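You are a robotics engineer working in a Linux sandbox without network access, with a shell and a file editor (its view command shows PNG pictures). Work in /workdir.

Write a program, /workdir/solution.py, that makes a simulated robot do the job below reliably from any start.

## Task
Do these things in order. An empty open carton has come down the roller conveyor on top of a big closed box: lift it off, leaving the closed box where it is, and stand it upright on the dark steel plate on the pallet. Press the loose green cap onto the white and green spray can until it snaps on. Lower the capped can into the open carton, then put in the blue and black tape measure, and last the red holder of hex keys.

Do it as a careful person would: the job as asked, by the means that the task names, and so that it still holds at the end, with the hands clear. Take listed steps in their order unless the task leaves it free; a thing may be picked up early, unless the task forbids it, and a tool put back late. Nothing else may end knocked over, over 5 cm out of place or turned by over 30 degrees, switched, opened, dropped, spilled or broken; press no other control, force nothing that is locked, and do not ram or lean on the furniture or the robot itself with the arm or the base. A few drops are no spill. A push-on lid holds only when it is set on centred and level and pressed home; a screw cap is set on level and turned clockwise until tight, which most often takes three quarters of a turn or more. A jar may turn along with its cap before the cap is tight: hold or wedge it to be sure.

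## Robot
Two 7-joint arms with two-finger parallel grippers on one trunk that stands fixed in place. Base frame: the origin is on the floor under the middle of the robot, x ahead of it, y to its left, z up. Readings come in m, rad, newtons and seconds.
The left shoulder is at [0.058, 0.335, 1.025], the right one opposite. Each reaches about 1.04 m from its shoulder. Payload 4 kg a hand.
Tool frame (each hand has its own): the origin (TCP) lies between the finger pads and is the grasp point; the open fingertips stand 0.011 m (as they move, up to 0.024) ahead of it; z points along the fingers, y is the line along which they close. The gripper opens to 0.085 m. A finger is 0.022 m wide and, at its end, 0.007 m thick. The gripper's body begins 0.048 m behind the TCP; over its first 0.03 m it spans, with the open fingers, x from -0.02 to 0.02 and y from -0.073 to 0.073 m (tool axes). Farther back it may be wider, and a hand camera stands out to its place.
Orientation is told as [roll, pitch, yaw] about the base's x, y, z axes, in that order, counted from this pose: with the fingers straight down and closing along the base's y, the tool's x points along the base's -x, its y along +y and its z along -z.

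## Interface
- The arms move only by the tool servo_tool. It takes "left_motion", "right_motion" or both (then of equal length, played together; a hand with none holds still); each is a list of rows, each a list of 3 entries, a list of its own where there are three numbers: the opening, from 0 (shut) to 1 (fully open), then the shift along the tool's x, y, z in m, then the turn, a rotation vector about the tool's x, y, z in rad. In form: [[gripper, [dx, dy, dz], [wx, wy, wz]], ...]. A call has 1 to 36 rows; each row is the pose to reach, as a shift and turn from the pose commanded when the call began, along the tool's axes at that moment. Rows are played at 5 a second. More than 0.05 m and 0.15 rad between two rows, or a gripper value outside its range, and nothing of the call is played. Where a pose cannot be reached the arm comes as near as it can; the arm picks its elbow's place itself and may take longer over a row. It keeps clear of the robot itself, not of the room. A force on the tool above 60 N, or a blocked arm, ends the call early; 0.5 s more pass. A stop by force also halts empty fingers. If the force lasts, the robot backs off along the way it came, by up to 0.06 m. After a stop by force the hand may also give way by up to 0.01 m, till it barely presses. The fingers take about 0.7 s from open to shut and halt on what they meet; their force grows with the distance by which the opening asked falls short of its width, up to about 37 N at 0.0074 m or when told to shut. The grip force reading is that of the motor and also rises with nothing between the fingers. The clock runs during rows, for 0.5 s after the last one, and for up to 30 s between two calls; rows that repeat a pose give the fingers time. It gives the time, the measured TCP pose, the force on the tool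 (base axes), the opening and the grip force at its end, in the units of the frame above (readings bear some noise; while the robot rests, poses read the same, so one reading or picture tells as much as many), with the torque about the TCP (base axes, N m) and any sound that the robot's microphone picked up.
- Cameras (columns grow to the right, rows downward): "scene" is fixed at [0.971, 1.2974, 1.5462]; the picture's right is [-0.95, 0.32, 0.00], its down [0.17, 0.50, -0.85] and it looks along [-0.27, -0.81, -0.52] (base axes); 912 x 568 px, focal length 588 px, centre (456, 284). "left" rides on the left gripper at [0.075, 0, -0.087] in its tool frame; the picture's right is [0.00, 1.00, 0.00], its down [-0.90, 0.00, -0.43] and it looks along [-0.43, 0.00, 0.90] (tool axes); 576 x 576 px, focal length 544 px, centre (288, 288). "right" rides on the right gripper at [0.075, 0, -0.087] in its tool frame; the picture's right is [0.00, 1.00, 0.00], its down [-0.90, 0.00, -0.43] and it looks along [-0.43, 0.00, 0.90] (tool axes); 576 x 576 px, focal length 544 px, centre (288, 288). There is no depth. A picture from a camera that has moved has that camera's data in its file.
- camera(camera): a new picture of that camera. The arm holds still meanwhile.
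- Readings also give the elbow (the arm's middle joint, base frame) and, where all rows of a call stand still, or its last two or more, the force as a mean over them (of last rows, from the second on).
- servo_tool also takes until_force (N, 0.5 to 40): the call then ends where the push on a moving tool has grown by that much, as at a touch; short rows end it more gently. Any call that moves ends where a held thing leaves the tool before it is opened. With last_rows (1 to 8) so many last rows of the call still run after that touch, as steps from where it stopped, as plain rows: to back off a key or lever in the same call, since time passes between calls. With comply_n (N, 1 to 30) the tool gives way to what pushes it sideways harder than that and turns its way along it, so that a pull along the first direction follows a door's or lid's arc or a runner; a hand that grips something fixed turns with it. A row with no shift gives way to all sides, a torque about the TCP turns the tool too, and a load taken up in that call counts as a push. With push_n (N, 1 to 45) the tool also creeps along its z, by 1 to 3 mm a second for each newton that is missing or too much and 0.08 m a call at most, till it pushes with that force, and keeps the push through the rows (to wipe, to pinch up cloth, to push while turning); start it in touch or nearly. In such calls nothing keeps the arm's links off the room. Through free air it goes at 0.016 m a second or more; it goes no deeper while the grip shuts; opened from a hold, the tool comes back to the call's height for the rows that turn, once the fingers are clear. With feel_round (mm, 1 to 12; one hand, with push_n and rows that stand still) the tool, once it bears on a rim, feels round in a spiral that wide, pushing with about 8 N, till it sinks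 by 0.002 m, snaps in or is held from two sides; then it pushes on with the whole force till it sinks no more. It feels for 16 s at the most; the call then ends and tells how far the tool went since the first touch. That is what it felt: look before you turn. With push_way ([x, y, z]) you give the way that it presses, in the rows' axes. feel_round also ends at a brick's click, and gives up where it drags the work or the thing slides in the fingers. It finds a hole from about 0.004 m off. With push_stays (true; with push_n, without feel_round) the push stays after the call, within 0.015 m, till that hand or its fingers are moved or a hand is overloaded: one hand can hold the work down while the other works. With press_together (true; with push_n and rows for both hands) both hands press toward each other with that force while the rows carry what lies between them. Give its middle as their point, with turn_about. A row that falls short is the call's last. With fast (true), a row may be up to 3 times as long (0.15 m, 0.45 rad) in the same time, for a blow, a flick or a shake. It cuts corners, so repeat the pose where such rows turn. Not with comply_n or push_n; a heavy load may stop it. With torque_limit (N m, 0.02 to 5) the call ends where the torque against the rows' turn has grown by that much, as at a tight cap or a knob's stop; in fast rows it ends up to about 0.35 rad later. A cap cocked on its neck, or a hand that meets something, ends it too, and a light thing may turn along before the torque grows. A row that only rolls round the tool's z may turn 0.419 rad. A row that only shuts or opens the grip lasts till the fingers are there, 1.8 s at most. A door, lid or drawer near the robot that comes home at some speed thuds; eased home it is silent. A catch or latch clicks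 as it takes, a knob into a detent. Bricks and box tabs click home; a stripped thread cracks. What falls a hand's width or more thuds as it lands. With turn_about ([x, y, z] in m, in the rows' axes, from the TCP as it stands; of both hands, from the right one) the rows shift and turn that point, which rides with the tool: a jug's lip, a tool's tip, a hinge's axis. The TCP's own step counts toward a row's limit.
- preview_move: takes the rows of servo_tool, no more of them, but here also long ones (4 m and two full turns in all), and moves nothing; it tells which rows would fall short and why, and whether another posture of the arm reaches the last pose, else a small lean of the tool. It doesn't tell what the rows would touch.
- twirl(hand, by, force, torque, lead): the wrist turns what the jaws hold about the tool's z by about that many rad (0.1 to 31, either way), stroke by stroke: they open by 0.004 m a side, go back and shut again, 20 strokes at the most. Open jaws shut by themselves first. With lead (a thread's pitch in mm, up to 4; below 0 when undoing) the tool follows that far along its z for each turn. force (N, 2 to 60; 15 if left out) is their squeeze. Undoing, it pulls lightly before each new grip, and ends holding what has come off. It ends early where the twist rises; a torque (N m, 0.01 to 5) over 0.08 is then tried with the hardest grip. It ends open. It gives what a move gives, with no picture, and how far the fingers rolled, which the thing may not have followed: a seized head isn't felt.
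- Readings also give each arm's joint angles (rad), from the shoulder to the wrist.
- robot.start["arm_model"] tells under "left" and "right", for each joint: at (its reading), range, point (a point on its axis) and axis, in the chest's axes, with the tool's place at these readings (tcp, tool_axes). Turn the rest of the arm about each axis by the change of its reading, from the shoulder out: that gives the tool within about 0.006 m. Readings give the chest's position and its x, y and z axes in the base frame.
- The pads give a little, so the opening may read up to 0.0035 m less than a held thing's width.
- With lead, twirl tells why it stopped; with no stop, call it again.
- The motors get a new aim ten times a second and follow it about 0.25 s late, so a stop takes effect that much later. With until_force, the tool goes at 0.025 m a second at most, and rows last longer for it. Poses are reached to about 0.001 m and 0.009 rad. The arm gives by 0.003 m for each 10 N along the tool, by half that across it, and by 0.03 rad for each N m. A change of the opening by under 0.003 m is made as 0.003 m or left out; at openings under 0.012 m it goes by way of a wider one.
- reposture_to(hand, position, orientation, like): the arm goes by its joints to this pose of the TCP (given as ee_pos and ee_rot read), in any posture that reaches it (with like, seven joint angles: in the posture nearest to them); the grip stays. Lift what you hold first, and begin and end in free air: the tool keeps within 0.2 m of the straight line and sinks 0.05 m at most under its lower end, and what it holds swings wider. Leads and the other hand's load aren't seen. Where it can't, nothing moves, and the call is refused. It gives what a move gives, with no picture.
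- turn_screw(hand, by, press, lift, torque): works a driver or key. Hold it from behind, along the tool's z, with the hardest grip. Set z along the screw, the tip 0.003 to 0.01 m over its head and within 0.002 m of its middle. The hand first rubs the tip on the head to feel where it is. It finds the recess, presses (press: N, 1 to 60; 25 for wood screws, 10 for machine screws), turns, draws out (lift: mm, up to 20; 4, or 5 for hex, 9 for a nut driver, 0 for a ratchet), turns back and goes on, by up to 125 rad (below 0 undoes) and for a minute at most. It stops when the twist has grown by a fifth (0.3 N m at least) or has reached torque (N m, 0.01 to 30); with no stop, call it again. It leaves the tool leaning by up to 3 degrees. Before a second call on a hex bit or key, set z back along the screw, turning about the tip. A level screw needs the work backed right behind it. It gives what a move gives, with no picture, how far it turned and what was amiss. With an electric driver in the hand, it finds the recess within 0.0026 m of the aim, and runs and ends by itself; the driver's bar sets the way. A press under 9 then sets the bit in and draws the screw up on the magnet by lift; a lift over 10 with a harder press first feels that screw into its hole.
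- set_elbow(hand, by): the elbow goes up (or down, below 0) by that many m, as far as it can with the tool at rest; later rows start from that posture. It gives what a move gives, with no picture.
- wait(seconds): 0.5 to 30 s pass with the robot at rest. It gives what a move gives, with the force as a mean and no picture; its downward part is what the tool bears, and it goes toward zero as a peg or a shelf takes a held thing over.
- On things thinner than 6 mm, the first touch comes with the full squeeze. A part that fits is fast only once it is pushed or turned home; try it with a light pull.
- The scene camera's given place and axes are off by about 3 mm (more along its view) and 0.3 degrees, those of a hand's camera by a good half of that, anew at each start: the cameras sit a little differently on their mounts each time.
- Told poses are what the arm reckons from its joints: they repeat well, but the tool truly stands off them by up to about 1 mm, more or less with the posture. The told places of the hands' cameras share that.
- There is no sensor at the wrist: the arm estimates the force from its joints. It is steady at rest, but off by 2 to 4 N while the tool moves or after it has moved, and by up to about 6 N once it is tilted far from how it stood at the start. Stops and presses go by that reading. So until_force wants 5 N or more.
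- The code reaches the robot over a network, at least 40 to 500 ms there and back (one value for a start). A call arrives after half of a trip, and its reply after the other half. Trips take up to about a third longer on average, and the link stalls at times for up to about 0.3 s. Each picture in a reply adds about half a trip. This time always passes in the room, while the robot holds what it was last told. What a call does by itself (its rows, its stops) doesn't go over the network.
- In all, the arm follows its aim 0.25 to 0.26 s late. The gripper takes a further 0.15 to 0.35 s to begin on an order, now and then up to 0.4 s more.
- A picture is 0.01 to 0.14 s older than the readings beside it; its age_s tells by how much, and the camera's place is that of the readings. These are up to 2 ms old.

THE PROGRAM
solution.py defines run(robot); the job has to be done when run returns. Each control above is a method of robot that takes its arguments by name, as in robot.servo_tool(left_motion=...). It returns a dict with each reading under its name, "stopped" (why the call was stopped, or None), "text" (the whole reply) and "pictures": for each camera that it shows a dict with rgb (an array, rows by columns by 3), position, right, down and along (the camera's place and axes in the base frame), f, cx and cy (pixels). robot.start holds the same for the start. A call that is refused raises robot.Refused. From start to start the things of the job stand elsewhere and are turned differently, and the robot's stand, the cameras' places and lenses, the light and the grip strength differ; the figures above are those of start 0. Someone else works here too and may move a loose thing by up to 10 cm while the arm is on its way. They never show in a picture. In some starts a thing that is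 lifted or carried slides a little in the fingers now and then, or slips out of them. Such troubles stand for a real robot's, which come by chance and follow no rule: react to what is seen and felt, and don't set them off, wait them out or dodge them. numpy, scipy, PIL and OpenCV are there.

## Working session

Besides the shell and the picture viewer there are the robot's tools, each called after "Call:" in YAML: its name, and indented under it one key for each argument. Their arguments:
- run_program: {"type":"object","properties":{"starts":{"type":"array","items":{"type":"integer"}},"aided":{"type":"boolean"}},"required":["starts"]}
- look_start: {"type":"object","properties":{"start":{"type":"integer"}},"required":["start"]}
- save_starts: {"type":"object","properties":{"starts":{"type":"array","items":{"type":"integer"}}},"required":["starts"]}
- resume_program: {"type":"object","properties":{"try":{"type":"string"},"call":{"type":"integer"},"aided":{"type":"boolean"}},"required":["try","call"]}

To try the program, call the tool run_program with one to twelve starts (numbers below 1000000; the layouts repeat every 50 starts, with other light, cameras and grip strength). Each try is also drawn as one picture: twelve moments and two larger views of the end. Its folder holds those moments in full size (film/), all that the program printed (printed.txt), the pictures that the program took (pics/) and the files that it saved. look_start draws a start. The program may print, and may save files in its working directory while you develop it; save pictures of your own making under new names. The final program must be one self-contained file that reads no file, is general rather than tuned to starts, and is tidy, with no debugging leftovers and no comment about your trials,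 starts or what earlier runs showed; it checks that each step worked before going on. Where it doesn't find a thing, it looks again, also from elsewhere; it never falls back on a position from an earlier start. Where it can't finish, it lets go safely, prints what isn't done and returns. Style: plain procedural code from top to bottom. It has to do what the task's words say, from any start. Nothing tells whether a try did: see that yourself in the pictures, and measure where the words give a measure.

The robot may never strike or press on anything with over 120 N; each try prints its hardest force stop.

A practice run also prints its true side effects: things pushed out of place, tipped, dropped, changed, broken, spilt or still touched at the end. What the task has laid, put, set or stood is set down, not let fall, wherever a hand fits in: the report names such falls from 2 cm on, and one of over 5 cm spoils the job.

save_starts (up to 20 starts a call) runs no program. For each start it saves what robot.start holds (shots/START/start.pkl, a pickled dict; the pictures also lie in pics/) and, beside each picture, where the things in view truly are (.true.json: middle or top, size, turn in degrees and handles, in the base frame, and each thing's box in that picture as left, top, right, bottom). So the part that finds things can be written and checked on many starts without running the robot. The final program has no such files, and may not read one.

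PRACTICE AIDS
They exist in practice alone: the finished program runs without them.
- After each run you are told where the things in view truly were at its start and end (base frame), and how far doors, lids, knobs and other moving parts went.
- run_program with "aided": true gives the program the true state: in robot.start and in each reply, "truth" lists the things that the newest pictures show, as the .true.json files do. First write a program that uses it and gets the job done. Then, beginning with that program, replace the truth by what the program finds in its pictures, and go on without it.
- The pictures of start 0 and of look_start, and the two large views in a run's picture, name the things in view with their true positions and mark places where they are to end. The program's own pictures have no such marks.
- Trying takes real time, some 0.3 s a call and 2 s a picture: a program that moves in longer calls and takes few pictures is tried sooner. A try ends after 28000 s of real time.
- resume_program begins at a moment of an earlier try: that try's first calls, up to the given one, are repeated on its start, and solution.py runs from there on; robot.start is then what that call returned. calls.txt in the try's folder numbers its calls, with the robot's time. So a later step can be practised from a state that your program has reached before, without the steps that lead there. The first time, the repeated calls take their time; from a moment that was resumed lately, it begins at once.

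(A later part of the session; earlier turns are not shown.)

```bash
cd /workdir && cat src/d_job.py
```

```text
# ---------------------------------------------------------------- keeping track of things

def look(hand):
    picture = state["robot"].camera(camera=hand)["pictures"][hand]
    return study(picture, state["cast"][hand], fingers_from=4 * state["reading"][hand + "_grip_width"] - 0.03)


def look_over(hand, target, distance):
    """Looks down at the target from that distance, past anything that the hand holds."""
    if not held[hand]:
        swing(hand, overlook(hand, target, distance))
        return look(hand)
    swing(hand, overlook(hand, target - 0.2 * distance * flat(bearing(hand, target)), distance))
    return beyond_load(look(hand))


def in_range(points):
    return apart(points, np.zeros(2)) < 1.4


def on_plate(points):
    """Which points lie on the seen part of the plate or close to it."""
    centre, margins = state["steel"]
    cells = np.argwhere(margins > 0)[:, ::-1] - MAP_HALF
    corners = cv2.convexHull(np.vstack([cells, [0, 0]]).astype(np.int32))[:, 0] * MAP_CELL + centre[:2]
    ways = flat(np.linspace(0, 2 * np.pi, 36))[:, :2].T
    return (points[:, :2] @ ways < (corners @ ways).max(0) + 0.1).all(1)


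def notice(views, *names):
    """Looks in the views for a thing on the plate, in any of the named states; stores and gives the one that fits."""
    sightings = [(name, view, *detect(view, name, [state["plate"]], on_plate)) for name in names for view in views]
    name, view, pose, fit = max(sightings, key=lambda sighting: sighting[3] / GOOD_FIT[sighting[0]])
    if fit < GOOD_FIT[name] or name == "fallen can" and not has_green_foot(view, pose):
        return None
    if name in ("cap", "upturned cap"):
        name = "upturned cap" if is_hollow(view, pose) else "cap"
    forget(*names)
    things[name] = pose
    return name


def forget(*names):
    for name in names:
        things.pop(name, None)


def refit(views, name, pose, least, rise=0.0, sweep=np.zeros(3)):
    """The thing's pose, refined near the given one even where much of it is out of sight; None if it isn't there.

    rise is the doubt about its height, and sweep a shift by which it is also sought either way.
    """
    length, width, _ = SIZES[name]
    spread = np.array([0.004, 0.004, rise, 0.03 * (length != width)])
    seeds = pose + np.outer(np.linspace(-1, 1, 9 if sweep.any() else 3), [*sweep, 0])
    poses, fits = polish(views, name, seeds, spread, 0.002, least, 6)
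    poses, fits = polish(views, name, poses[np.argsort(-fits)[:3]], spread / 3, 0.001, least)
    return poses[fits.argmax()] if fits.max() >= 0.88 * GOOD_FIT[name] else None


def find(*names):
    """Looks for a thing where it last was and then all over the plate, checks from close by, and gives its state."""
    targets = [things[name][:3] for name in names if name in things]
    targets += [around("right", degrees, radius, state["plate"]) for degrees, radius in NEAR_LOOKS + SURVEY_LOOKS + FAR_LOOKS]
    for target in targets:
        name = notice([look_over("right", target + 0.05 * UP, 0.5)], *names)
        if name and notice([look_over("right", things[name][:3] + SIZES[name][2] * UP, 0.35)], *names):
            return next(name for name in names if name in things)
    make_room(names, 0.25)
    raise NoRoom(f"The {names[0]} is nowhere to be seen.")


def survey():
    """Finds the plate's height, its bare part, the things on it and a place for the carton."""
    views, pose, fit = [], None, 0.0
    for degrees, radius in SURVEY_LOOKS + NEAR_LOOKS + FAR_LOOKS:
        views.append(look_over("right", around("right", degrees, radius, PLATE_HEIGHTS.mean()), 0.63))
        pose, fit = max((pose, fit), detect(views[-1], "cap", PLATE_HEIGHTS, in_range), key=lambda sighting: sighting[1])
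        if fit >= GOOD_FIT["cap"] and len(views) >= len(SURVEY_LOOKS):
            break
    else:
        raise Mishap("The cap is nowhere to be seen.")
    things["cap"], state["plate"] = pose, pose[2]
    state["steel"] = pose[:3].copy(), bare_steel(views, pose[:3])
    for name in ("key holder", "tape", "can"):
        if not notice(views, name):
            find(name)
    state["stand"] = carton_stand()


def set_plate_height(height):
    state["plate"] = height
    for pose in things.values():
        pose[2] = height


# ---------------------------------------------------------------- the carton

def drawn_back(hand, pose, distance):
    point, axes = pose
    return within_reach(hand, point - distance * axes[:, 2], axes), axes


def rest_pose(hand, degrees):
    return around(hand, degrees, 0.46, 1.2), tool_axes(np.radians(degrees), 0.1)


def park(hand):
    """Opens the hand, draws it off a carton wall that it may be on and takes it to its own side."""
    rest = rest_pose(hand, 45 if hand == "left" else -45)
    grip(hand, 0.06)
    if tool_pose(hand)[0][2] < 1.15:
        move(hand, drawn_back(hand, tool_pose(hand), 0.1), speed=0.6)
    if not is_at(hand, rest):
        swing(hand, rest)


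def find_carton():
    """Finds the carton in two views from different places."""
    top = CARTON_HEIGHTS.mean() + CARTON[2]
    looks = [(hand, around(hand, degrees, radius, top)) for hand, spots in (("left", CARTON_LOOKS), ("right", SURVEY_LOOKS))
             for degrees, radius in spots]
    if "carton" in things:
        looks.insert(0, ("left" if things["carton"][1] > 0.1 else "right", things["carton"][:3] * LEVEL + top * UP))
    for hand, target in looks:
        views, poses = [], []
        for distance in (0.58, 0.48, 0.55):
            views.append(look_over(hand, target, distance))
            pose, fit = detect(views[-1], "carton", CARTON_HEIGHTS, in_range)
            if fit < GOOD_FIT["carton"]:
                break
            poses.append(pose)
            target = pose[:3] + CARTON[2] * UP
            if len(views) > 1:
                trials, _ = polish(views[-2:], "carton", np.repeat(poses, 6, 0), [0.006, 0.006, 0.025, 0.03], 0.003, rounds=8)
                trials, fits = polish(views[-2:], "carton", trials, [0.002, 0.002, 0.005, 0.01], 0.001)
                fits *= trials[:, 2] > CARTON_HEIGHTS[0] - 0.015
                if fits.max() >= GOOD_FIT["carton"]:
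                    things["carton"] = trials[fits.argmax()]
                    return
    raise Mishap("The carton is not to be seen standing upright.")


def close_on_wall(hand, carton, tilt):
    """Looks at the wall from beside and from over it, slides the open fingers down over it and shuts them."""
    point, axes = drawn_back(hand, wall_hold(hand, carton, tilt), 0.13)
    views = []
    for aside in (0.08, 0.0):
        move(hand, (within_reach(hand, point + aside * axes[:, 1], axes), axes))
        views.insert(0, look(hand))
    carton = refit(views, "carton", carton, 0.24, rise=0.003, sweep=0.035 * UP)
    if carton is None:
        raise Mishap("The carton is no longer where it was.")
    point, axes = wall_hold(hand, carton, tilt)
    move(hand, drawn_back(hand, (point, axes), 0.065), speed=0.6)
    stopped = slide(hand, point - tool_pose(hand)[0], until_force=8)
    if (stopped and np.linalg.norm(point - tool_pose(hand)[0]) > 0.012) or not 0.004 < grip(hand, 0) < 0.03:
        park(hand)
        raise Mishap(f"The {hand} hand missed the carton's wall.")
    held[hand] = "carton"
    state["wall tilt"] = tilt


def lift_carton():
    """Lifts the carton: off the closed box with the left hand, or with the right hand where it has come down on the plate."""
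    find_carton()
    hand, tilts = ("right", [RIGHT_WALL_TILT]) if on_plate(things["carton"][None])[0] else ("left", LEFT_WALL_TILTS)
    park("left" if hand == "right" else "right")
    options = []
    for carton in (things["carton"], things["carton"] + [0, 0, 0, np.pi]):
        for tilt in tilts:
            point, axes = wall_hold(hand, carton, tilt)
            options.append((min(ease(hand, point, axes), 0.4) - 0.1 * tilt - 3 * apart(point, SHOULDER[hand]), carton, tilt))
    _, carton, tilt = max(options, key=lambda option: option[0])
    swing(hand, drawn_back(hand, wall_hold(hand, carton, tilt), 0.2))
    close_on_wall(hand, carton, tilt)
    point, axes = tool_pose(hand)
    clear = point + 0.03 * UP + 0.01 * flat(carton[3] - np.pi / 2)
    raised = clear + 0.18 * UP + 0.02 * flat(carton[3] - np.pi / 2) - np.outer(np.arange(0, 0.3, 0.02), flat(bearing(hand, point)))
    raised = raised[np.argmax(np.minimum(ease(hand, raised, np.tile(axes, (len(raised), 1, 1))), 0.2))]
    state["way back"][hand] = [(raised, axes), (clear, axes)]
    move(hand, (clear, axes), speed=0.3)
    move(hand, (raised, axes), speed=0.6)


def hand_over():
    """The left hand brings the carton before the chest, where the right hand takes it by a long wall."""
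    tilt = state["wall tilt"]
    carton = np.append(HANDOVER + (state["plate"] + CARRY_HEIGHT) * UP, 0.0)
    meeting = wall_hold("left", carton, tilt)
    if not is_at("left", meeting):
        way = (around("left", -10, 0.4, tool_pose("left")[0][2]), tool_axes(np.radians(-70), tilt))
        state["way back"]["left"].insert(0, way)
        move("left", way, meeting, speed=0.7)
    grip("right", 0.07)
    close_on_wall("right", carton, RIGHT_WALL_TILT)


def move_carton():
    """Takes the carton off the closed box and stands it on the plate."""
    if not any(held.values()):
        park("left")
        park("right")
        lift_carton()
    if not held["right"]:
        hand_over()
    point, axes = wall_hold("right", state["stand"], RIGHT_WALL_TILT)
    state["way back"]["right"] = [(point + CARRY_HEIGHT * UP, axes), (point + 0.05 * UP, axes)]
    park("left")
    move("right", *state["way back"]["right"], speed=0.7)
    if not lower("right", point[2]):
        move("right", state["way back"]["right"][0], speed=0.6)
        raise Mishap("The carton did not come to rest on the plate.")
    things["carton"] = state["stand"].copy()
    leave_carton()
    state["carton stands"] = True


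def leave_carton():
    """Takes the right hand off the carton's wall and sees that the carton stands."""
    grip("right", 0.06)
    move("right", drawn_back("right", tool_pose("right"), 0.1), speed=0.6)
    check_carton()


def check_carton():
    """Makes sure that the carton stands upright on the plate, notes where it and its contents are, and gives the view."""
    rise()
    before = target = things["carton"]
    for distance in (0.45, 0.55, 0.5):
        view = look_over("right", target[:3] + CARTON[2] * UP, distance)
        pose, fit = detect(view, "carton", [state["plate"]], on_plate)
        if fit >= GOOD_FIT["carton"]:
            turn = wrap(2 * (pose[3] - before[3])) / 2
            for name in [name for name in things if in_carton(things[name])]:
                things[name] = np.append(pose[:3] + yawed(turn) @ (things[name] - before)[:3], things[name][3] + turn)
            return view
        target = target if pose is None else pose
    raise Mishap("The carton does not stand upright on the plate.")


def make_room(names, within):
    """If a second try has found no room, drags the carton away from a named thing that is within that gap of it."""
    if state["least gap"] > 0 or held["right"] or not state["carton stands"]:
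        return
    gap, outward = min([nearest_wall(things[name]) for name in names if name in things], key=lambda wall: wall[0])
    if gap > within:
        return
    check_carton()
    packed = [name for name in things if in_carton(things[name])]
    carton, shift = carton_retreat(outward, packed + list(names))
    swing("right", drawn_back("right", wall_hold("right", carton, RIGHT_WALL_TILT), 0.2))
    grip("right", 0.06)
    close_on_wall("right", carton, RIGHT_WALL_TILT)
    start = tool_pose("right")[0]
    slide("right", shift, step=0.004, until_force=15)
    for name in packed:
        things[name][:2] += (tool_pose("right")[0] - start)[:2]
    leave_carton()


# ---------------------------------------------------------------- the things on the plate

def rise():
    """Takes the right hand straight up until it and its load are over everything on the plate; an empty hand opens."""
    point, axes = tool_pose("right")
    height = free_height(held["right"])
    if point[2] < height - 0.006:
        move("right", (within_reach("right", point * LEVEL + height * UP, axes), axes), speed=0.7)
    if not held["right"]:
        grip("right", FULL_OPENING)


def carry(end):
    """Takes the right hand's load to a tool pose, no higher over the plate than the things along the way ask."""
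    name, start = held["right"], tool_pose("right")
    points, axes = map(np.array, zip(start, *leg("right", start, (end[0] * LEVEL + start[0][2] * UP, end[1]), 0.8)))
    offsets, radii = bulk(name, axes, True)
    berth = np.minimum(0.025 + 0.3 * apart(points, start[0]), 0.06)
    heights = np.linspace(start[0][2], max(start[0][2], free_height(name)), 18)
    in_the_way = [clearance(points[:, None] * LEVEL + (height + berth - 0.025)[:, None, None] * UP + offsets, radii, [name]) < berth
                  for height in heights[:-1]]
    needed = np.maximum.accumulate(heights[np.sum(in_the_way, 0)])
    points[:, 2] = np.append(needed[1:], needed[-1])
    move("right", *zip(points, axes), end, speed=0.85)


def come_close(name, hold, tilt):
    """Brings the open hand before a thing, making sure from high up and from close by that it is still there."""
    planned = things[name].copy()
    for close in (False, True):
        axes, _, ready, above = way_in(name, things[name] + hold, tilt, False)
        move("right", (ready if close else above, axes))
        pose = refit([look("right")], name, things[name], 0.6, rise=0.002 * (close and name == "cap"), sweep=0.06 * flat(planned[3]))
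        if pose is None or apart(pose, planned) > 0.02:
            raise Mishap(f"The {name} is no longer where it was.")
        things[name] = pose


def take(name, hold, tilt):
    """Grips a thing and lifts it off what it rests on."""
    length, width, _ = SIZES[name]
    skew = abs(np.sin(hold[3])) * (length != width)
    grip("right", FULL_OPENING if skew > 0.1 else approach_opening(name))
    come_close(name, hold, tilt)
    if name == "cap":
        set_plate_height(things[name][2])
    axes, goal, ready, _ = way_in(name, things[name] + hold, tilt, False)
    move("right", (ready, axes))
    stopped = slide("right", goal - tool_pose("right")[0], until_force=8)
    if stopped and np.linalg.norm(goal - tool_pose("right")[0]) > 0.008:
        raise Mishap(f"The fingers met something on their way to the {name}.")
    excess = grip("right", width - (CAP_SQUEEZE if name.endswith("cap") else SQUEEZE)) - width
    if is_empty("right") or excess > 0.012 + 0.03 * skew or name == "capped can" and not state["cap on"]:
        grip("right", approach_opening(name))
        raise Mishap(f"The fingers did not close well on the {name}.")
    held["right"], state["tilt"] = name, tilt
    axes, goal, _, above = way_in(name, things[name] + hold, tilt, True)
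    state["way back"]["right"] = [(above, axes), (goal + 0.045 * UP, axes)]
    move("right", (goal + 0.045 * UP, axes), speed=0.4)


def set_down(name, places):
    """Lowers the held thing onto the best of the places until it rests there, and lets go."""
    pose, worth = best_place(name, places, state["tilt"])
    if worth <= 0:
        raise NoRoom(f"There is no room for the {name}.")
    axes, goal, ready, above = way_in(name, pose, state["tilt"], True)
    carry((ready, axes))
    if not lower("right", goal[2]):
        state["blocked"].append(pose)
        raise Mishap(f"The {name} did not come to rest where it should.")
    grip("right", state["reading"]["right_grip_width"] + 0.014)
    forget(name)
    things[name.replace("righted ", "")] = pose
    move("right", (ready, axes), (above, axes), speed=0.6)
    grip("right", FULL_OPENING)


def tumble(name):
    """Gives a fallen cap or can a quarter turn by changing the hand's tilt, or first lays it where that can be done."""
    turned, *tilts = TUMBLES[name]
    first_tilt, last_tilt = np.radians(tilts)
    one_way = name == "fallen can"
    holds = ways_to_hold(name)[:1 if one_way else None]
    merits = merit(name, things[name] + holds, first_tilt, False)
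    if merits.max() > 0.1:
        hold = holds[merits.argmax()]
        take(name, hold, first_tilt)
        things[turned] = things.pop(name)
        name = held["right"] = turned
        state["tilt"] = last_tilt
    else:
        hold, tilt = nearer_hold(name)
        take(name, hold, tilt)
    poses, liking = near_places(name, 1.6 if name == "fallen can" else 0.6)
    if name in TUMBLES:
        liking += 10 * np.minimum(merit(name, poses - one_way * hold * [0, 0, 0, 1], first_tilt, False), 0.5)
    set_down(name, (poses, liking))


def stand_up(*names):
    """Finds the cap or the can in any of its states and turns it until it stands upright."""
    for _ in range(6):
        name = find(*names)
        if name not in TUMBLES:
            return
        tumble(name)
    raise Mishap(f"The {names[0]} does not stand upright.")


def seat_cap():
    """Sets the cap on the can, aiming by a view that shows them both."""
    if not held["right"]:
        hold, tilt, worth = best_hold("cap", cap_seats(), TILTS, ignore=["can"])
        if worth <= 0:
            make_room(["cap", "can"], 0.09)
            raise NoRoom("There is no way to bring the cap to the can.")
        take("cap", hold, tilt)
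    tilt = state["tilt"]
    axes = tool_axes(best_place("cap", cap_seats(), tilt, ["can"])[0][3], tilt)
    lookout = things["can"][:3] + SIZES["can"][2] * UP - axes @ [0.042 - 0.01 * tilt, 0, 0.11 + 0.06 * tilt]
    carry((within_reach("right", lookout, axes), axes))
    view = look("right")
    half_slid = np.append(tool_pose("right")[0] - (hold_height("cap", tilt) + 0.013) * UP, 0)
    cap = refit([view], "cap", half_slid, 0.25, rise=0.002, sweep=0.018 * UP)
    if cap is None:
        set_down("cap", near_places("cap"))
        raise Mishap("The cap does not sit right in the fingers.")
    can = refit([beyond_load(view)], "can", things["can"], 0.6)
    if can is None:
        raise Mishap("The can is no longer where it was.")
    home = tool_pose("right")[0] + can[:3] + CAP_SEAT * UP - cap[:3]
    move("right", (home + 0.05 * UP, axes), speed=0.6)
    if slide("right", home + 0.018 * UP - tool_pose("right")[0], until_force=7):
        rise()
        set_down("cap", near_places("cap"))
        raise Mishap("The cap met the can too early.")
    slide("right", home - 0.009 * UP - tool_pose("right")[0], step=0.002, until_force=6)
    grip("right", FULL_OPENING)
    forget("cap", "can")
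    things["capped can"] = can
    rise()


def press_cap():
    """Presses on the middle of the seated cap with the fingertips until it snaps."""
    hold, tilt, worth = best_hold("capped can", (things["capped can"] + ways_to_hold("capped can"), 0.0), TILTS)
    if worth <= 0:
        make_room(["capped can"], 0.09)
        raise NoRoom("The cap on the can is out of reach.")
    come_close("capped can", hold, tilt)
    grip("right", 0.03)
    axes = tool_pose("right")[1]
    fingertip = axes @ [-0.011 * (tilt > 0), 0, 0.024]
    top = things["capped can"][:3] + SIZES["capped can"][2] * UP
    move("right", (top - fingertip + 0.018 * UP, axes), speed=0.5)
    for force in (16, 24, 34):
        touched = slide("right", -0.054 * UP, step=0.0015, until_force=force)
        if not touched or state["cap on"]:
            break
    top_height = (tool_pose("right")[0] + fingertip)[2]
    if not touched or not state["cap on"] or abs(top_height - top[2]) > 0.012:
        raise Mishap("The cap did not snap on.")
    set_plate_height(top_height - SIZES["capped can"][2])


def restore_can_and_cap():
    """After a mishap, finds the can and its cap anew and stands up whichever has fallen."""
    forget("lying can")
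    if held["right"] and (held["right"] != "cap" or state["tilt"] < 0):
        set_down(held["right"], near_places(held["right"]))
    can = find(*CAN_STATES)
    if can == "fallen can" and held["right"]:
        set_down("cap", near_places("cap"))
    if can == "capped can":
        forget(*CAP_STATES)
    elif not held["right"]:
        stand_up(*CAP_STATES)
    if can == "fallen can":
        stand_up(*CAN_STATES)


def cap_can():
    """Sets the cap on the can and presses it home, unless it is on already."""
    if state["cap on"]:
        return
    rise()
    if state["retries"]:
        restore_can_and_cap()
    if "can" in things:
        seat_cap()
    press_cap()


def rake(name):
    """Draws a far thing nearer with the fingertips; tells whether there was a way to do so."""
    way = rake_way(name) if apart(things[name], SHOULDER["right"]) > 0.72 else None
    if way:
        axes, over, behind, end = way
        grip("right", RAKE_OPENING)
        move("right", (end * LEVEL + free_height(None) * UP, axes), (over, axes), speed=0.7)
        if not slide("right", behind - tool_pose("right")[0], until_force=8):
            slide("right", end - behind, step=0.004, until_force=15)
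        slide("right", 0.015 * UP - 0.08 * (end - behind))
        rise()
    return way is not None


def nearer_hold(name):
    """The hold and tool tilt for bringing a thing to a free place within easy reach."""
    hold, tilt, worth = best_hold(name, near_places(name), TILTS[:2] + FAR_TILTS, SKEWS)
    if worth <= 0:
        if not rake(name):
            make_room([name], 0.09)
        raise NoRoom(f"The {name} is out of reach.")
    return hold, tilt


def pack(*names):
    """Puts a thing, in whichever of the named states it is, into the carton; a far one is first brought nearer."""
    cap_can()
    rise()
    if state["retries"]:
        check_carton()
    name = held["right"] or (find(*names) if state["retries"] else names[0])
    for _ in range(3):
        if not held["right"]:
            fell, inside = state.pop("fell", False), in_carton(things[name])
            if inside and not fell:
                return
            hold, tilt, worth = best_hold(name, carton_places(name), TILTS)
            if inside and worth < 0.2:
                return
            state["fetching"] = worth <= 0 or worth < 0.25 and apart(things[name], SHOULDER["right"]) > 0.68 and not inside
            take(name, *(nearer_hold(name) if state["fetching"] else (hold, tilt)))
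        if state["fetching"]:
            set_down(name, near_places(name))
            name = find(*names)
        else:
            set_down(name, carton_places(name))
            name = notice([check_carton()], *names) or find(*names)
    if not in_carton(things[name]):
        raise Mishap(f"The {name} is not in the carton.")


# ---------------------------------------------------------------- the job

def put_back(hand):
    """Sets what the hand holds down where it came from, or else on what lies under it."""
    try:
        move(hand, *state["way back"][hand], speed=0.6)
    except Mishap as mishap:
        print(mishap)
    if held[hand] and slide(hand, -0.3 * UP, step=0.003, until_force=6):
        grip(hand, min(state["reading"][hand + "_grip_width"] + 0.04, FULL_OPENING))


def clear_hands():
    """Lets go of everything safely and takes both hands out of the way."""
    for hand in SHOULDER:
        if held[hand]:
            if hand == "right":
                rise()
            put_back(hand)
        if not held[hand]:
            if hand == "right" and "plate" in state:
                rise()
            park(hand)


def free_arms():
    """Turns both wrists away from their stops, with the left hand out of the right one's way."""
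    move("left", rest_pose("left", 25))
    move("right", rest_pose("right", 10))


def attempt(step, *arguments):
    """Does a step, taking it up again after each mishap; tells whether it was done."""
    state["least gap"] = 0.002
    for state["retries"] in range(ATTEMPTS):
        try:
            step(*arguments)
            return True
        except (Mishap, state["robot"].Refused) as mishap:
            print(mishap)
            if isinstance(mishap, NoRoom):
                state["least gap"] = max(state["least gap"] - 0.002, -0.006)
    return False


def run(robot):
    state.clear()
    things.clear()
    held.update(left=None, right=None)
    state.update({"robot": robot, "reading": robot.start, "carton stands": False, "cap on": False, "way back": {}, "blocked": [],
                  "opening": {hand: FULL_OPENING for hand in SHOULDER},
                  "cast": {hand: colour_cast(robot.start["pictures"][hand]) for hand in SHOULDER}})
    steps = [("freeing the arms", free_arms), ("looking over the plate", survey), ("moving the carton", move_carton),
             ("capping the can", cap_can), ("packing the can", pack, "capped can", "lying can"),
             ("packing the tape measure", pack, "tape", "lying tape"), ("packing the hex keys", pack, "key holder")]
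    for number, (_, step, *arguments) in enumerate(steps):
        if not attempt(step, *arguments):
            attempt(clear_hands)
            print("Not done:", ", ".join(entry[0] for entry in steps[number:]))
            return
    print("All done.")
```

```bash
cd /workdir && cat t22.py; cat src/z_dev.py; cat build.sh; ls runs | tail -20; cat ev.sh
```

```text
import re,glob,sys,numpy as np,collections
R=collections.defaultdict(list)
for f in sorted(sum([glob.glob(f'runs/{a}/log.txt') for a in sys.argv[1:]],[])):
    for l in open(f):
        m=re.match(r'\s*([\d.]+)\s+refit ([a-z ]+) (-?[\d.]+) \[(.*?)\] err \[(.*?)\] yaw (\S+)',l)
        if m:
            p=np.array(m[4].split(),float); e=np.array(m[5].split(),float); k=m[2]
            if k=='carton': k+=' conveyor' if p[1]>.25 else ' handover' if p[2]>.85 else ' plate'
            if k=='cap' and p[2]>.85: k='cap in hand'
            R[k].append((float(m[3]),*e,float(m[6]),f.split('/')[1]))
np.set_printoptions(precision=2,suppress=True,linewidth=150)
for k,r in R.items():
    A=np.array([x[:5] for x in r]); ok=np.hypot(A[:,1],A[:,2])<15
    print(k,len(r),'fit',np.percentile(A[ok,0],[0,2,10,50]),'wrong',np.sort(A[~ok,0])[::-1][:6],'xy',np.percentile(np.hypot(A[ok,1],A[ok,2]),[50,95,100]),'z',np.percentile(A[ok,3],[0,5,50,95,100]))
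    if k.startswith('carton'): print('   ',[(x[5][1:],x[3],x[0]) for x in r if abs(x[3])>8])


# ---- development logging
import pickle as _pk, traceback as _tb
_NM={'cap':'lid','lying cap':'lid','upturned cap':'lid','can':'chain lube can','capped can':'chain lube can','tape':'tape measure','key holder':'hex key set','lying can':'chain lube can','fallen can':'chain lube can','lying tape':'tape measure','carton':'open cardboard box'}
_T={}; _PICS=[]
def _log(*a):
    open('log.txt','a').write('%6.1f '%state['reading'].get('time',0)+' '.join(str(np.round(x,3)) if isinstance(x,(np.ndarray,float,np.floating)) else str(x) for x in a)+'\n')
def _err(name,pose):
    t=_T.get(_NM[name])
    if pose is None or t is None: return ''
    z=t['foot_top_z'][0]; return 'err %s yaw %.0f tilt %s'%(np.round((pose[:3]-[*t['centre'][:2],z])*1000,1),np.degrees(wrap(2*(pose[3]-np.radians(t['yaw']))))/2*(SIZES[name][0]!=SIZES[name][1]),t.get('tilt'))
class _Robot:
    def __init__(s,r): s.r=r; s.start=r.start; s.Refused=r.Refused; s.n=0
    def __getattr__(s,k):
        def f(**kw):
            try: r=getattr(s.r,k)(**kw)
            except s.r.Refused as e: _log('REFUSED',k,e); raise
            s.n+=1
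            if k=='camera':
                _T.clear(); _T.update({t['name']:t for t in r.get('truth',[])}); p=r['pictures'][kw['camera']]
                _PICS.append((s.n,kw['camera'],dict({a:b for a,b in p.items() if a!='rgb'},cast=state['cast'][kw['camera']]),cv2.imencode('.png',p['rgb'])[1],r.get('truth'),state['reading'][kw['camera']+'_grip_width']))
                _log('#%d'%s.n,'PIC',kw['camera'])
            else:
                h=kw.get('hand') or ('left' if 'left_motion' in kw else 'right'); state['reading']=r
                _log('#%d'%s.n,k[:5],h[0],len(kw.get(h+'_motion',[])),np.array(r[h+'_ee_pos']),'w%.4f/%.0f'%(r[h+'_grip_width'],r[h+'_finger_force']),'F',np.round(r[h+'_contact_force']),'q',np.round(r[h+'_joint angles'],1),r.get('heard') or '',r['stopped'] or '')
            return r
        return f
_detect,_polish,_refit,_run,_best_hold,_best_place,_attempt=detect,polish,refit,run,best_hold,best_place,attempt
def detect(view,name,heights,allowed):
    pose,fit=_detect(view,name,heights,allowed)
    if pose is not None: _log('   detect',name,'%.2f'%fit,pose,_err(name,pose))
    return pose,fit
def polish(*a,**k):
    r=_polish(*a,**k); state['_last']=(r[0][r[1].argmax()],r[1].max()); return r
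def refit(views,name,*a,**k):
    r=_refit(views,name,*a,**k); pose,fit=state['_last']; _log('   refit',name,'%.2f'%fit,pose,_err(name,pose)); return r
def best_hold(name,*a,**k):
    r=_best_hold(name,*a,**k); _log('   hold',name,r[0],'tilt %.0f worth %.2f'%(np.degrees(r[1]),r[2])); return r
def attempt(step,*a):
    _log('STEP',step.__name__,*a); return _attempt(step,*a)
_sph=set_plate_height
def set_plate_height(h): _log('   plate err %.1f'%((h-.728)*1000)); _sph(h)
def _init(s,m): Exception.__init__(s,m); _log('MISHAP',m)
Mishap.__init__=_init
def run(robot):
    try: _run(_Robot(robot))
    except Exception: print(_tb.format_exc()[-600:]); _log(_tb.format_exc())
    _pk.dump(_PICS,open('pics.pkl','wb'))
#!/bin/sh
cd /workdir
if [ "$1" = final ]; then cat src/a_base.py src/b_see.py src/c_plan.py src/d_job.py > solution.py
else cat src/a_base.py src/b_see.py src/c_plan.py src/d_job.py src/z_dev.py $1 > solution.py; fi
python3 -c "import ast;ast.parse(open('solution.py').read())" && wc -l solution.py
039_start73
039_start74
039_start75
039_start76
039_start77
039_start78
039_start79
039_start80
039_start81
039_start82
039_start83
040_start74
041_start33
041_start39
041_start46
041_start5
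041_start62
041_start68
041_start70
041_start84
#!/bin/sh
# events: ev.sh run [from]
echo "== $1"; sed -e 's/  */ /g' -e 's/\[ /[/g' -e 's/ \]/]/g' runs/$1/log.txt | awk -v a=${2:-100} -v b=${3:-9999} '$1>=a && $1<=b' | grep -E "MISHAP|detect|hold |REFUSED|pop" | grep -v "detect carton" | sed -e 's/detect //' -e 's/ \[[^]]*\] err/ err/' -e 's/MISHAP/!!/' | uniq -f1 | cut -c1-110
```

```bash
cd /workdir; python3 t22.py '039*' 2>&1 | grep -A1 carton
```

```text
carton conveyor 12 fit [0.37 0.38 0.4  0.48] wrong [] xy [ 8.12 12.76 14.09] z [-16.6  -16.6   -4.     2.53   5.5 ]
    [('39_start73', np.float64(-16.6), 0.37), ('39_start74', np.float64(-16.6), 0.61), ('39_start82', np.float64(-13.6), 0.57)]
carton handover 12 fit [0.41 0.42 0.45 0.63] wrong [0.63] xy [ 7.96 13.48 14.4 ] z [-13.9  -11.95  -2.5   24.6   28.4 ]
    [('39_start62', np.float64(-8.5), 0.64), ('39_start73', np.float64(-9.8), 0.64), ('39_start74', np.float64(-9.7), 0.65), ('39_start77', np.float64(-10.0), 0.64), ('39_start78', np.float64(20.8), 0.62), ('39_start81', np.float64(-9.2), 0.63), ('39_start82', np.float64(-13.9), 0.63), ('39_start83', np.float64(28.4), 0.45)]
```

```bash
cd /workdir && for s in 33 46 70; do echo == $s; grep -E "refit|detect carton|w0.01|MISHAP" runs/041_start$s/log.txt | cut -c1-150 | head -24; done
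```

```text
== 33
  40.0    detect carton 0.42 [0.262 0.993 0.847 1.57 ] err [-2.4  2.5  7.2] yaw -0 tilt 0
  44.1    detect carton 0.45 [0.265 0.995 0.841 1.572] err [0.8 5.4 0.9] yaw 0 tilt 0
  55.2    refit carton 0.46 [0.27  0.996 0.83  1.569] err [  6.4   5.5 -10.2] yaw -0 tilt 0
  62.5 #28 servo l 1 [0.27  0.839 0.989] w0.0182/42 F [-3. -2.  3.] q [-1.6  0.6 -0.1  1.4 -0.5  1.1  1.6]  
  63.9 #29 servo l 3 [0.28  0.839 1.018] w0.0182/40 F [-3.  1. -2.] q [-1.5  0.5 -0.1  1.4 -0.5  1.2  1.6]  
  65.9 #30 servo l 7 [0.298 0.839 1.198] w0.0182/41 F [-3.  1. -2.] q [-1.5  0.5 -0.1  0.8 -0.5  1.7  1.3]  
  73.5 #31 servo l 31 [0.42  0.    1.092] w0.0173/41 F [ 0. -0.  0.] q [-0.1  0.3 -0.8  1.6 -0.2  1.1  1.1]  
  80.0    refit carton 0.55 [ 0.573  0.006  0.947 -0.042] err [-4.6  7.1 19.5] yaw -0 tilt 4
  87.9 #39 servo r 1 [ 0.569 -0.115  1.102] w0.0141/41 F [ 2. -2.  1.] q [ 0.3  0.4 -0.4  1.3  0.4  1.2 -0.7]  
 100.9 #43 servo r 23 [ 0.533 -0.427  0.925] w0.0112/2 F [-1.  1.  1.] q [ 0.1  0.5  0.1  1.6  0.4  1.  -1.8]  
 116.2    detect carton 0.42 [ 0.649 -0.441  0.72   1.556] err [-0.8 -5.  -8.4] yaw 0 tilt 0
== 46
  41.6    detect carton 0.44 [0.267 0.942 0.843 1.574] err [2.7 2.1 3.1] yaw 0 tilt 0
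  45.1    detect carton 0.42 [0.268 0.94  0.841 1.57 ] err [ 4.1 -0.1  1.1] yaw -0 tilt 0
  56.3    refit carton 0.47 [0.266 0.943 0.828 1.571] err [  2.1   3.1 -12.4] yaw 0 tilt 0
  64.0 #28 servo l 1 [0.265 0.787 0.986] w0.0187/42 F [-2. -0.  8.] q [-1.5  0.5 -0.1  1.6 -0.5  1.1  1.7]  
  65.4 #29 servo l 3 [0.276 0.787 1.016] w0.0187/43 F [-0.  0. -2.] q [-1.5  0.4 -0.1  1.6 -0.5  1.1  1.6]  
  67.5 #30 servo l 7 [0.296 0.786 1.197] w0.0187/43 F [-0.  0. -1.] q [-1.4  0.4 -0.1  1.1 -0.5  1.6  1.3]  
  74.3 #31 servo l 29 [0.419 0.    1.1  ] w0.0180/43 F [-1.  0. -1.] q [-0.2  0.3 -0.8  1.6 -0.2  1.1  1. ]  
  81.3    refit carton 0.56 [ 0.584  0.006  0.963 -0.036] err [ 6.2 11.5 29. ] yaw -0 tilt 7
  89.5 #39 servo r 1 [ 0.581 -0.116  1.117] w0.0143/43 F [ 3. -4.  0.] q [ 0.3  0.4 -0.4  1.2  0.4  1.3 -0.7]  
 102.1 #43 servo r 23 [ 0.532 -0.428  0.932] w0.0143/42 F [0. 0. 1.] q [ 0.1  0.5  0.1  1.6  0.4  1.  -1.8]  
 104.6 #44 servo r 8 [ 0.532 -0.428  0.897] w0.0143/43 F [ 1. -1.  0.] q [ 0.1  0.6  0.1  1.7  0.4  1.  -1.8]  
 107.5 #45 servo r 33 [ 0.532 -0.427  0.881] w0.0143/43 F [0. 1. 1.] q [ 0.1  0.6  0.1  1.7  0.4  0.9 -1.8]  stopped in row 11 (right hand): the force
 119.9    detect carton 0.48 [ 0.652 -0.423  0.728  1.556] err [-1.2 -1.4  0.2] yaw 0 tilt 0
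== 70
  47.6    detect carton 0.46 [0.933 0.475 0.827 0.785] err [ 10.8  -2.7 -12.6] yaw -0 tilt 0
  52.2    detect carton 0.46 [0.927 0.474 0.832 0.787] err [ 5.1 -3.5 -7.8] yaw 0 tilt 0
  63.6    refit carton 0.47 [0.924 0.48  0.827 0.786] err [  1.7   1.7 -13.5] yaw 0 tilt 0
  72.1 #26 servo l 1 [0.814 0.369 0.985] w0.0192/25 F [-1. -3.  3.] q [-0.3  1.  -0.2  0.6 -0.2  1.3  1. ]  
  74.6 #27 servo l 3 [0.821 0.363 1.016] w0.0192/24 F [ 0. -2. -0.] q [-0.3  1.  -0.2  0.5 -0.2  1.4  1. ]  
  77.3 #28 servo l 8 [0.716 0.342 1.194] w0.0192/25 F [-1.  0. -1.] q [-0.3  0.7 -0.2  0.5 -0.2  1.6  0.9]  
  82.0 #29 servo l 19 [ 0.42  -0.002  1.103] w0.0192/25 F [ 0. -2. -4.] q [-0.   0.3 -0.6  1.5 -0.3  1.1  1.1]  
  89.3    refit carton 0.59 [ 0.582 -0.001  0.962 -0.   ] err [3.4 0.  3.8] yaw -0 tilt 1
  97.9 #37 servo r 1 [ 0.583 -0.12   1.119] w0.0141/24 F [ 1. -4. -1.] q [ 0.2  0.4 -0.4  1.2  0.3  1.3 -0.6]  
 114.4 #41 servo r 35 [ 0.248 -0.845  0.936] w0.0131/25 F [ 1. -3.  1.] q [-1.2  0.5  0.   1.7 -0.1  0.6  0.3]  
 116.9 #42 servo r 7 [ 0.248 -0.844  0.902] w0.0131/25 F [ 1. -2. -0.] q [-1.2  0.5  0.   1.8 -0.2  0.5  0.3]  
 119.7 #43 servo r 33 [ 0.248 -0.845  0.89 ] w0.0131/25 F [ 2. -2. -0.] q [-1.2  0.5  0.   1.8 -0.2  0.5  0.4]  stopped in row 10 (right hand): the fo
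 129.7    detect carton 0.50 [ 0.351 -0.791  0.734  2.083] err [ 0.1 -9.4  6. ] yaw 0 tilt 0
```

```bash
cd /workdir && sed -e 's/  */ /g' runs/041_start33/log.txt | awk '$1>=87' | cut -c1-190; cat runs/041_start33/printed.txt
```

```text
 87.9 #39 servo r 1 [ 0.569 -0.115 1.102] w0.0141/41 F [ 2. -2. 1.] q [ 0.3 0.4 -0.4 1.3 0.4 1.2 -0.7] 
 89.4 #40 servo l 1 [4.200e-01 1.000e-03 1.093e+00] w0.0595/0 F [1. 0. 0.] q [-0.1 0.3 -0.8 1.6 -0.2 1.1 1.1] 
 91.6 #41 servo l 4 [0.421 0.05 1.178] w0.0595/0 F [1. 1. 1.] q [-0.3 0.2 -0.8 1.4 -0.3 1.4 1.1] 
 95.6 #42 repos l 0 [0.383 0.66 1.2 ] w0.0595/0 F [-2. -0. 0.] q [-0.8 0.3 0. 1. -0. 1.7 0. ] 
 100.9 #43 servo r 23 [ 0.533 -0.427 0.925] w0.0112/2 F [-1. 1. 1.] q [ 0.1 0.5 0.1 1.6 0.4 1. -1.8] 
 102.5 #44 wait r 0 [ 0.533 -0.427 0.925] w0.0080/41 F [-2. 1. 0.] q [ 0.1 0.5 0.1 1.6 0.4 1. -1.8] 
 103.7 #45 servo r 8 [ 0.532 -0.427 0.925] w0.0080/41 F [-2. 0. 0.] q [ 0.1 0.5 0.1 1.6 0.4 1. -1.8] stopped in row 2 (right hand): the force on the tool changed by as much as was asked; the
 105.0 #46 servo r 33 [ 0.532 -0.427 0.925] w0.0080/41 F [-1. 0. 0.] q [ 0.1 0.5 0.1 1.6 0.4 1. -1.8] stopped in row 3 (right hand): the force on the tool changed by as much as was asked; th
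 106.6 #47 servo r 1 [ 0.532 -0.427 0.925] w0.0602/0 F [-1. 0. 0.] q [ 0.1 0.5 0.1 1.6 0.4 1. -1.8] 
 108.8 #48 servo r 4 [ 0.534 -0.394 1.018] w0.0602/0 F [-1. -0. 1.] q [ 0.1 0.4 0.1 1.5 0.3 1.3 -1.7] 
 110.3 #49 servo r 1 [ 0.534 -0.394 1.018] w0.0851/0 F [-1. -0. 1.] q [ 0.1 0.4 0.1 1.5 0.3 1.3 -1.7] 
 116.2 #50 repos r 0 [ 0.615 -0.423 1.238] w0.0851/0 F [ 0. -2. -2.] q [-0.2 0.3 0. 1. -0. 1.4 0. ] 
 116.2 #51 PIC right
 116.2 detect carton 0.42 [ 0.649 -0.441 0.72 1.556] err [-0.8 -5. -8.4] yaw 0 tilt 0
 116.2 STEP cap_can
stopped after the carton
```

```bash
cd /workdir && cp -r src src_v5 && ./build.sh
```

```text
1363 solution.py
```

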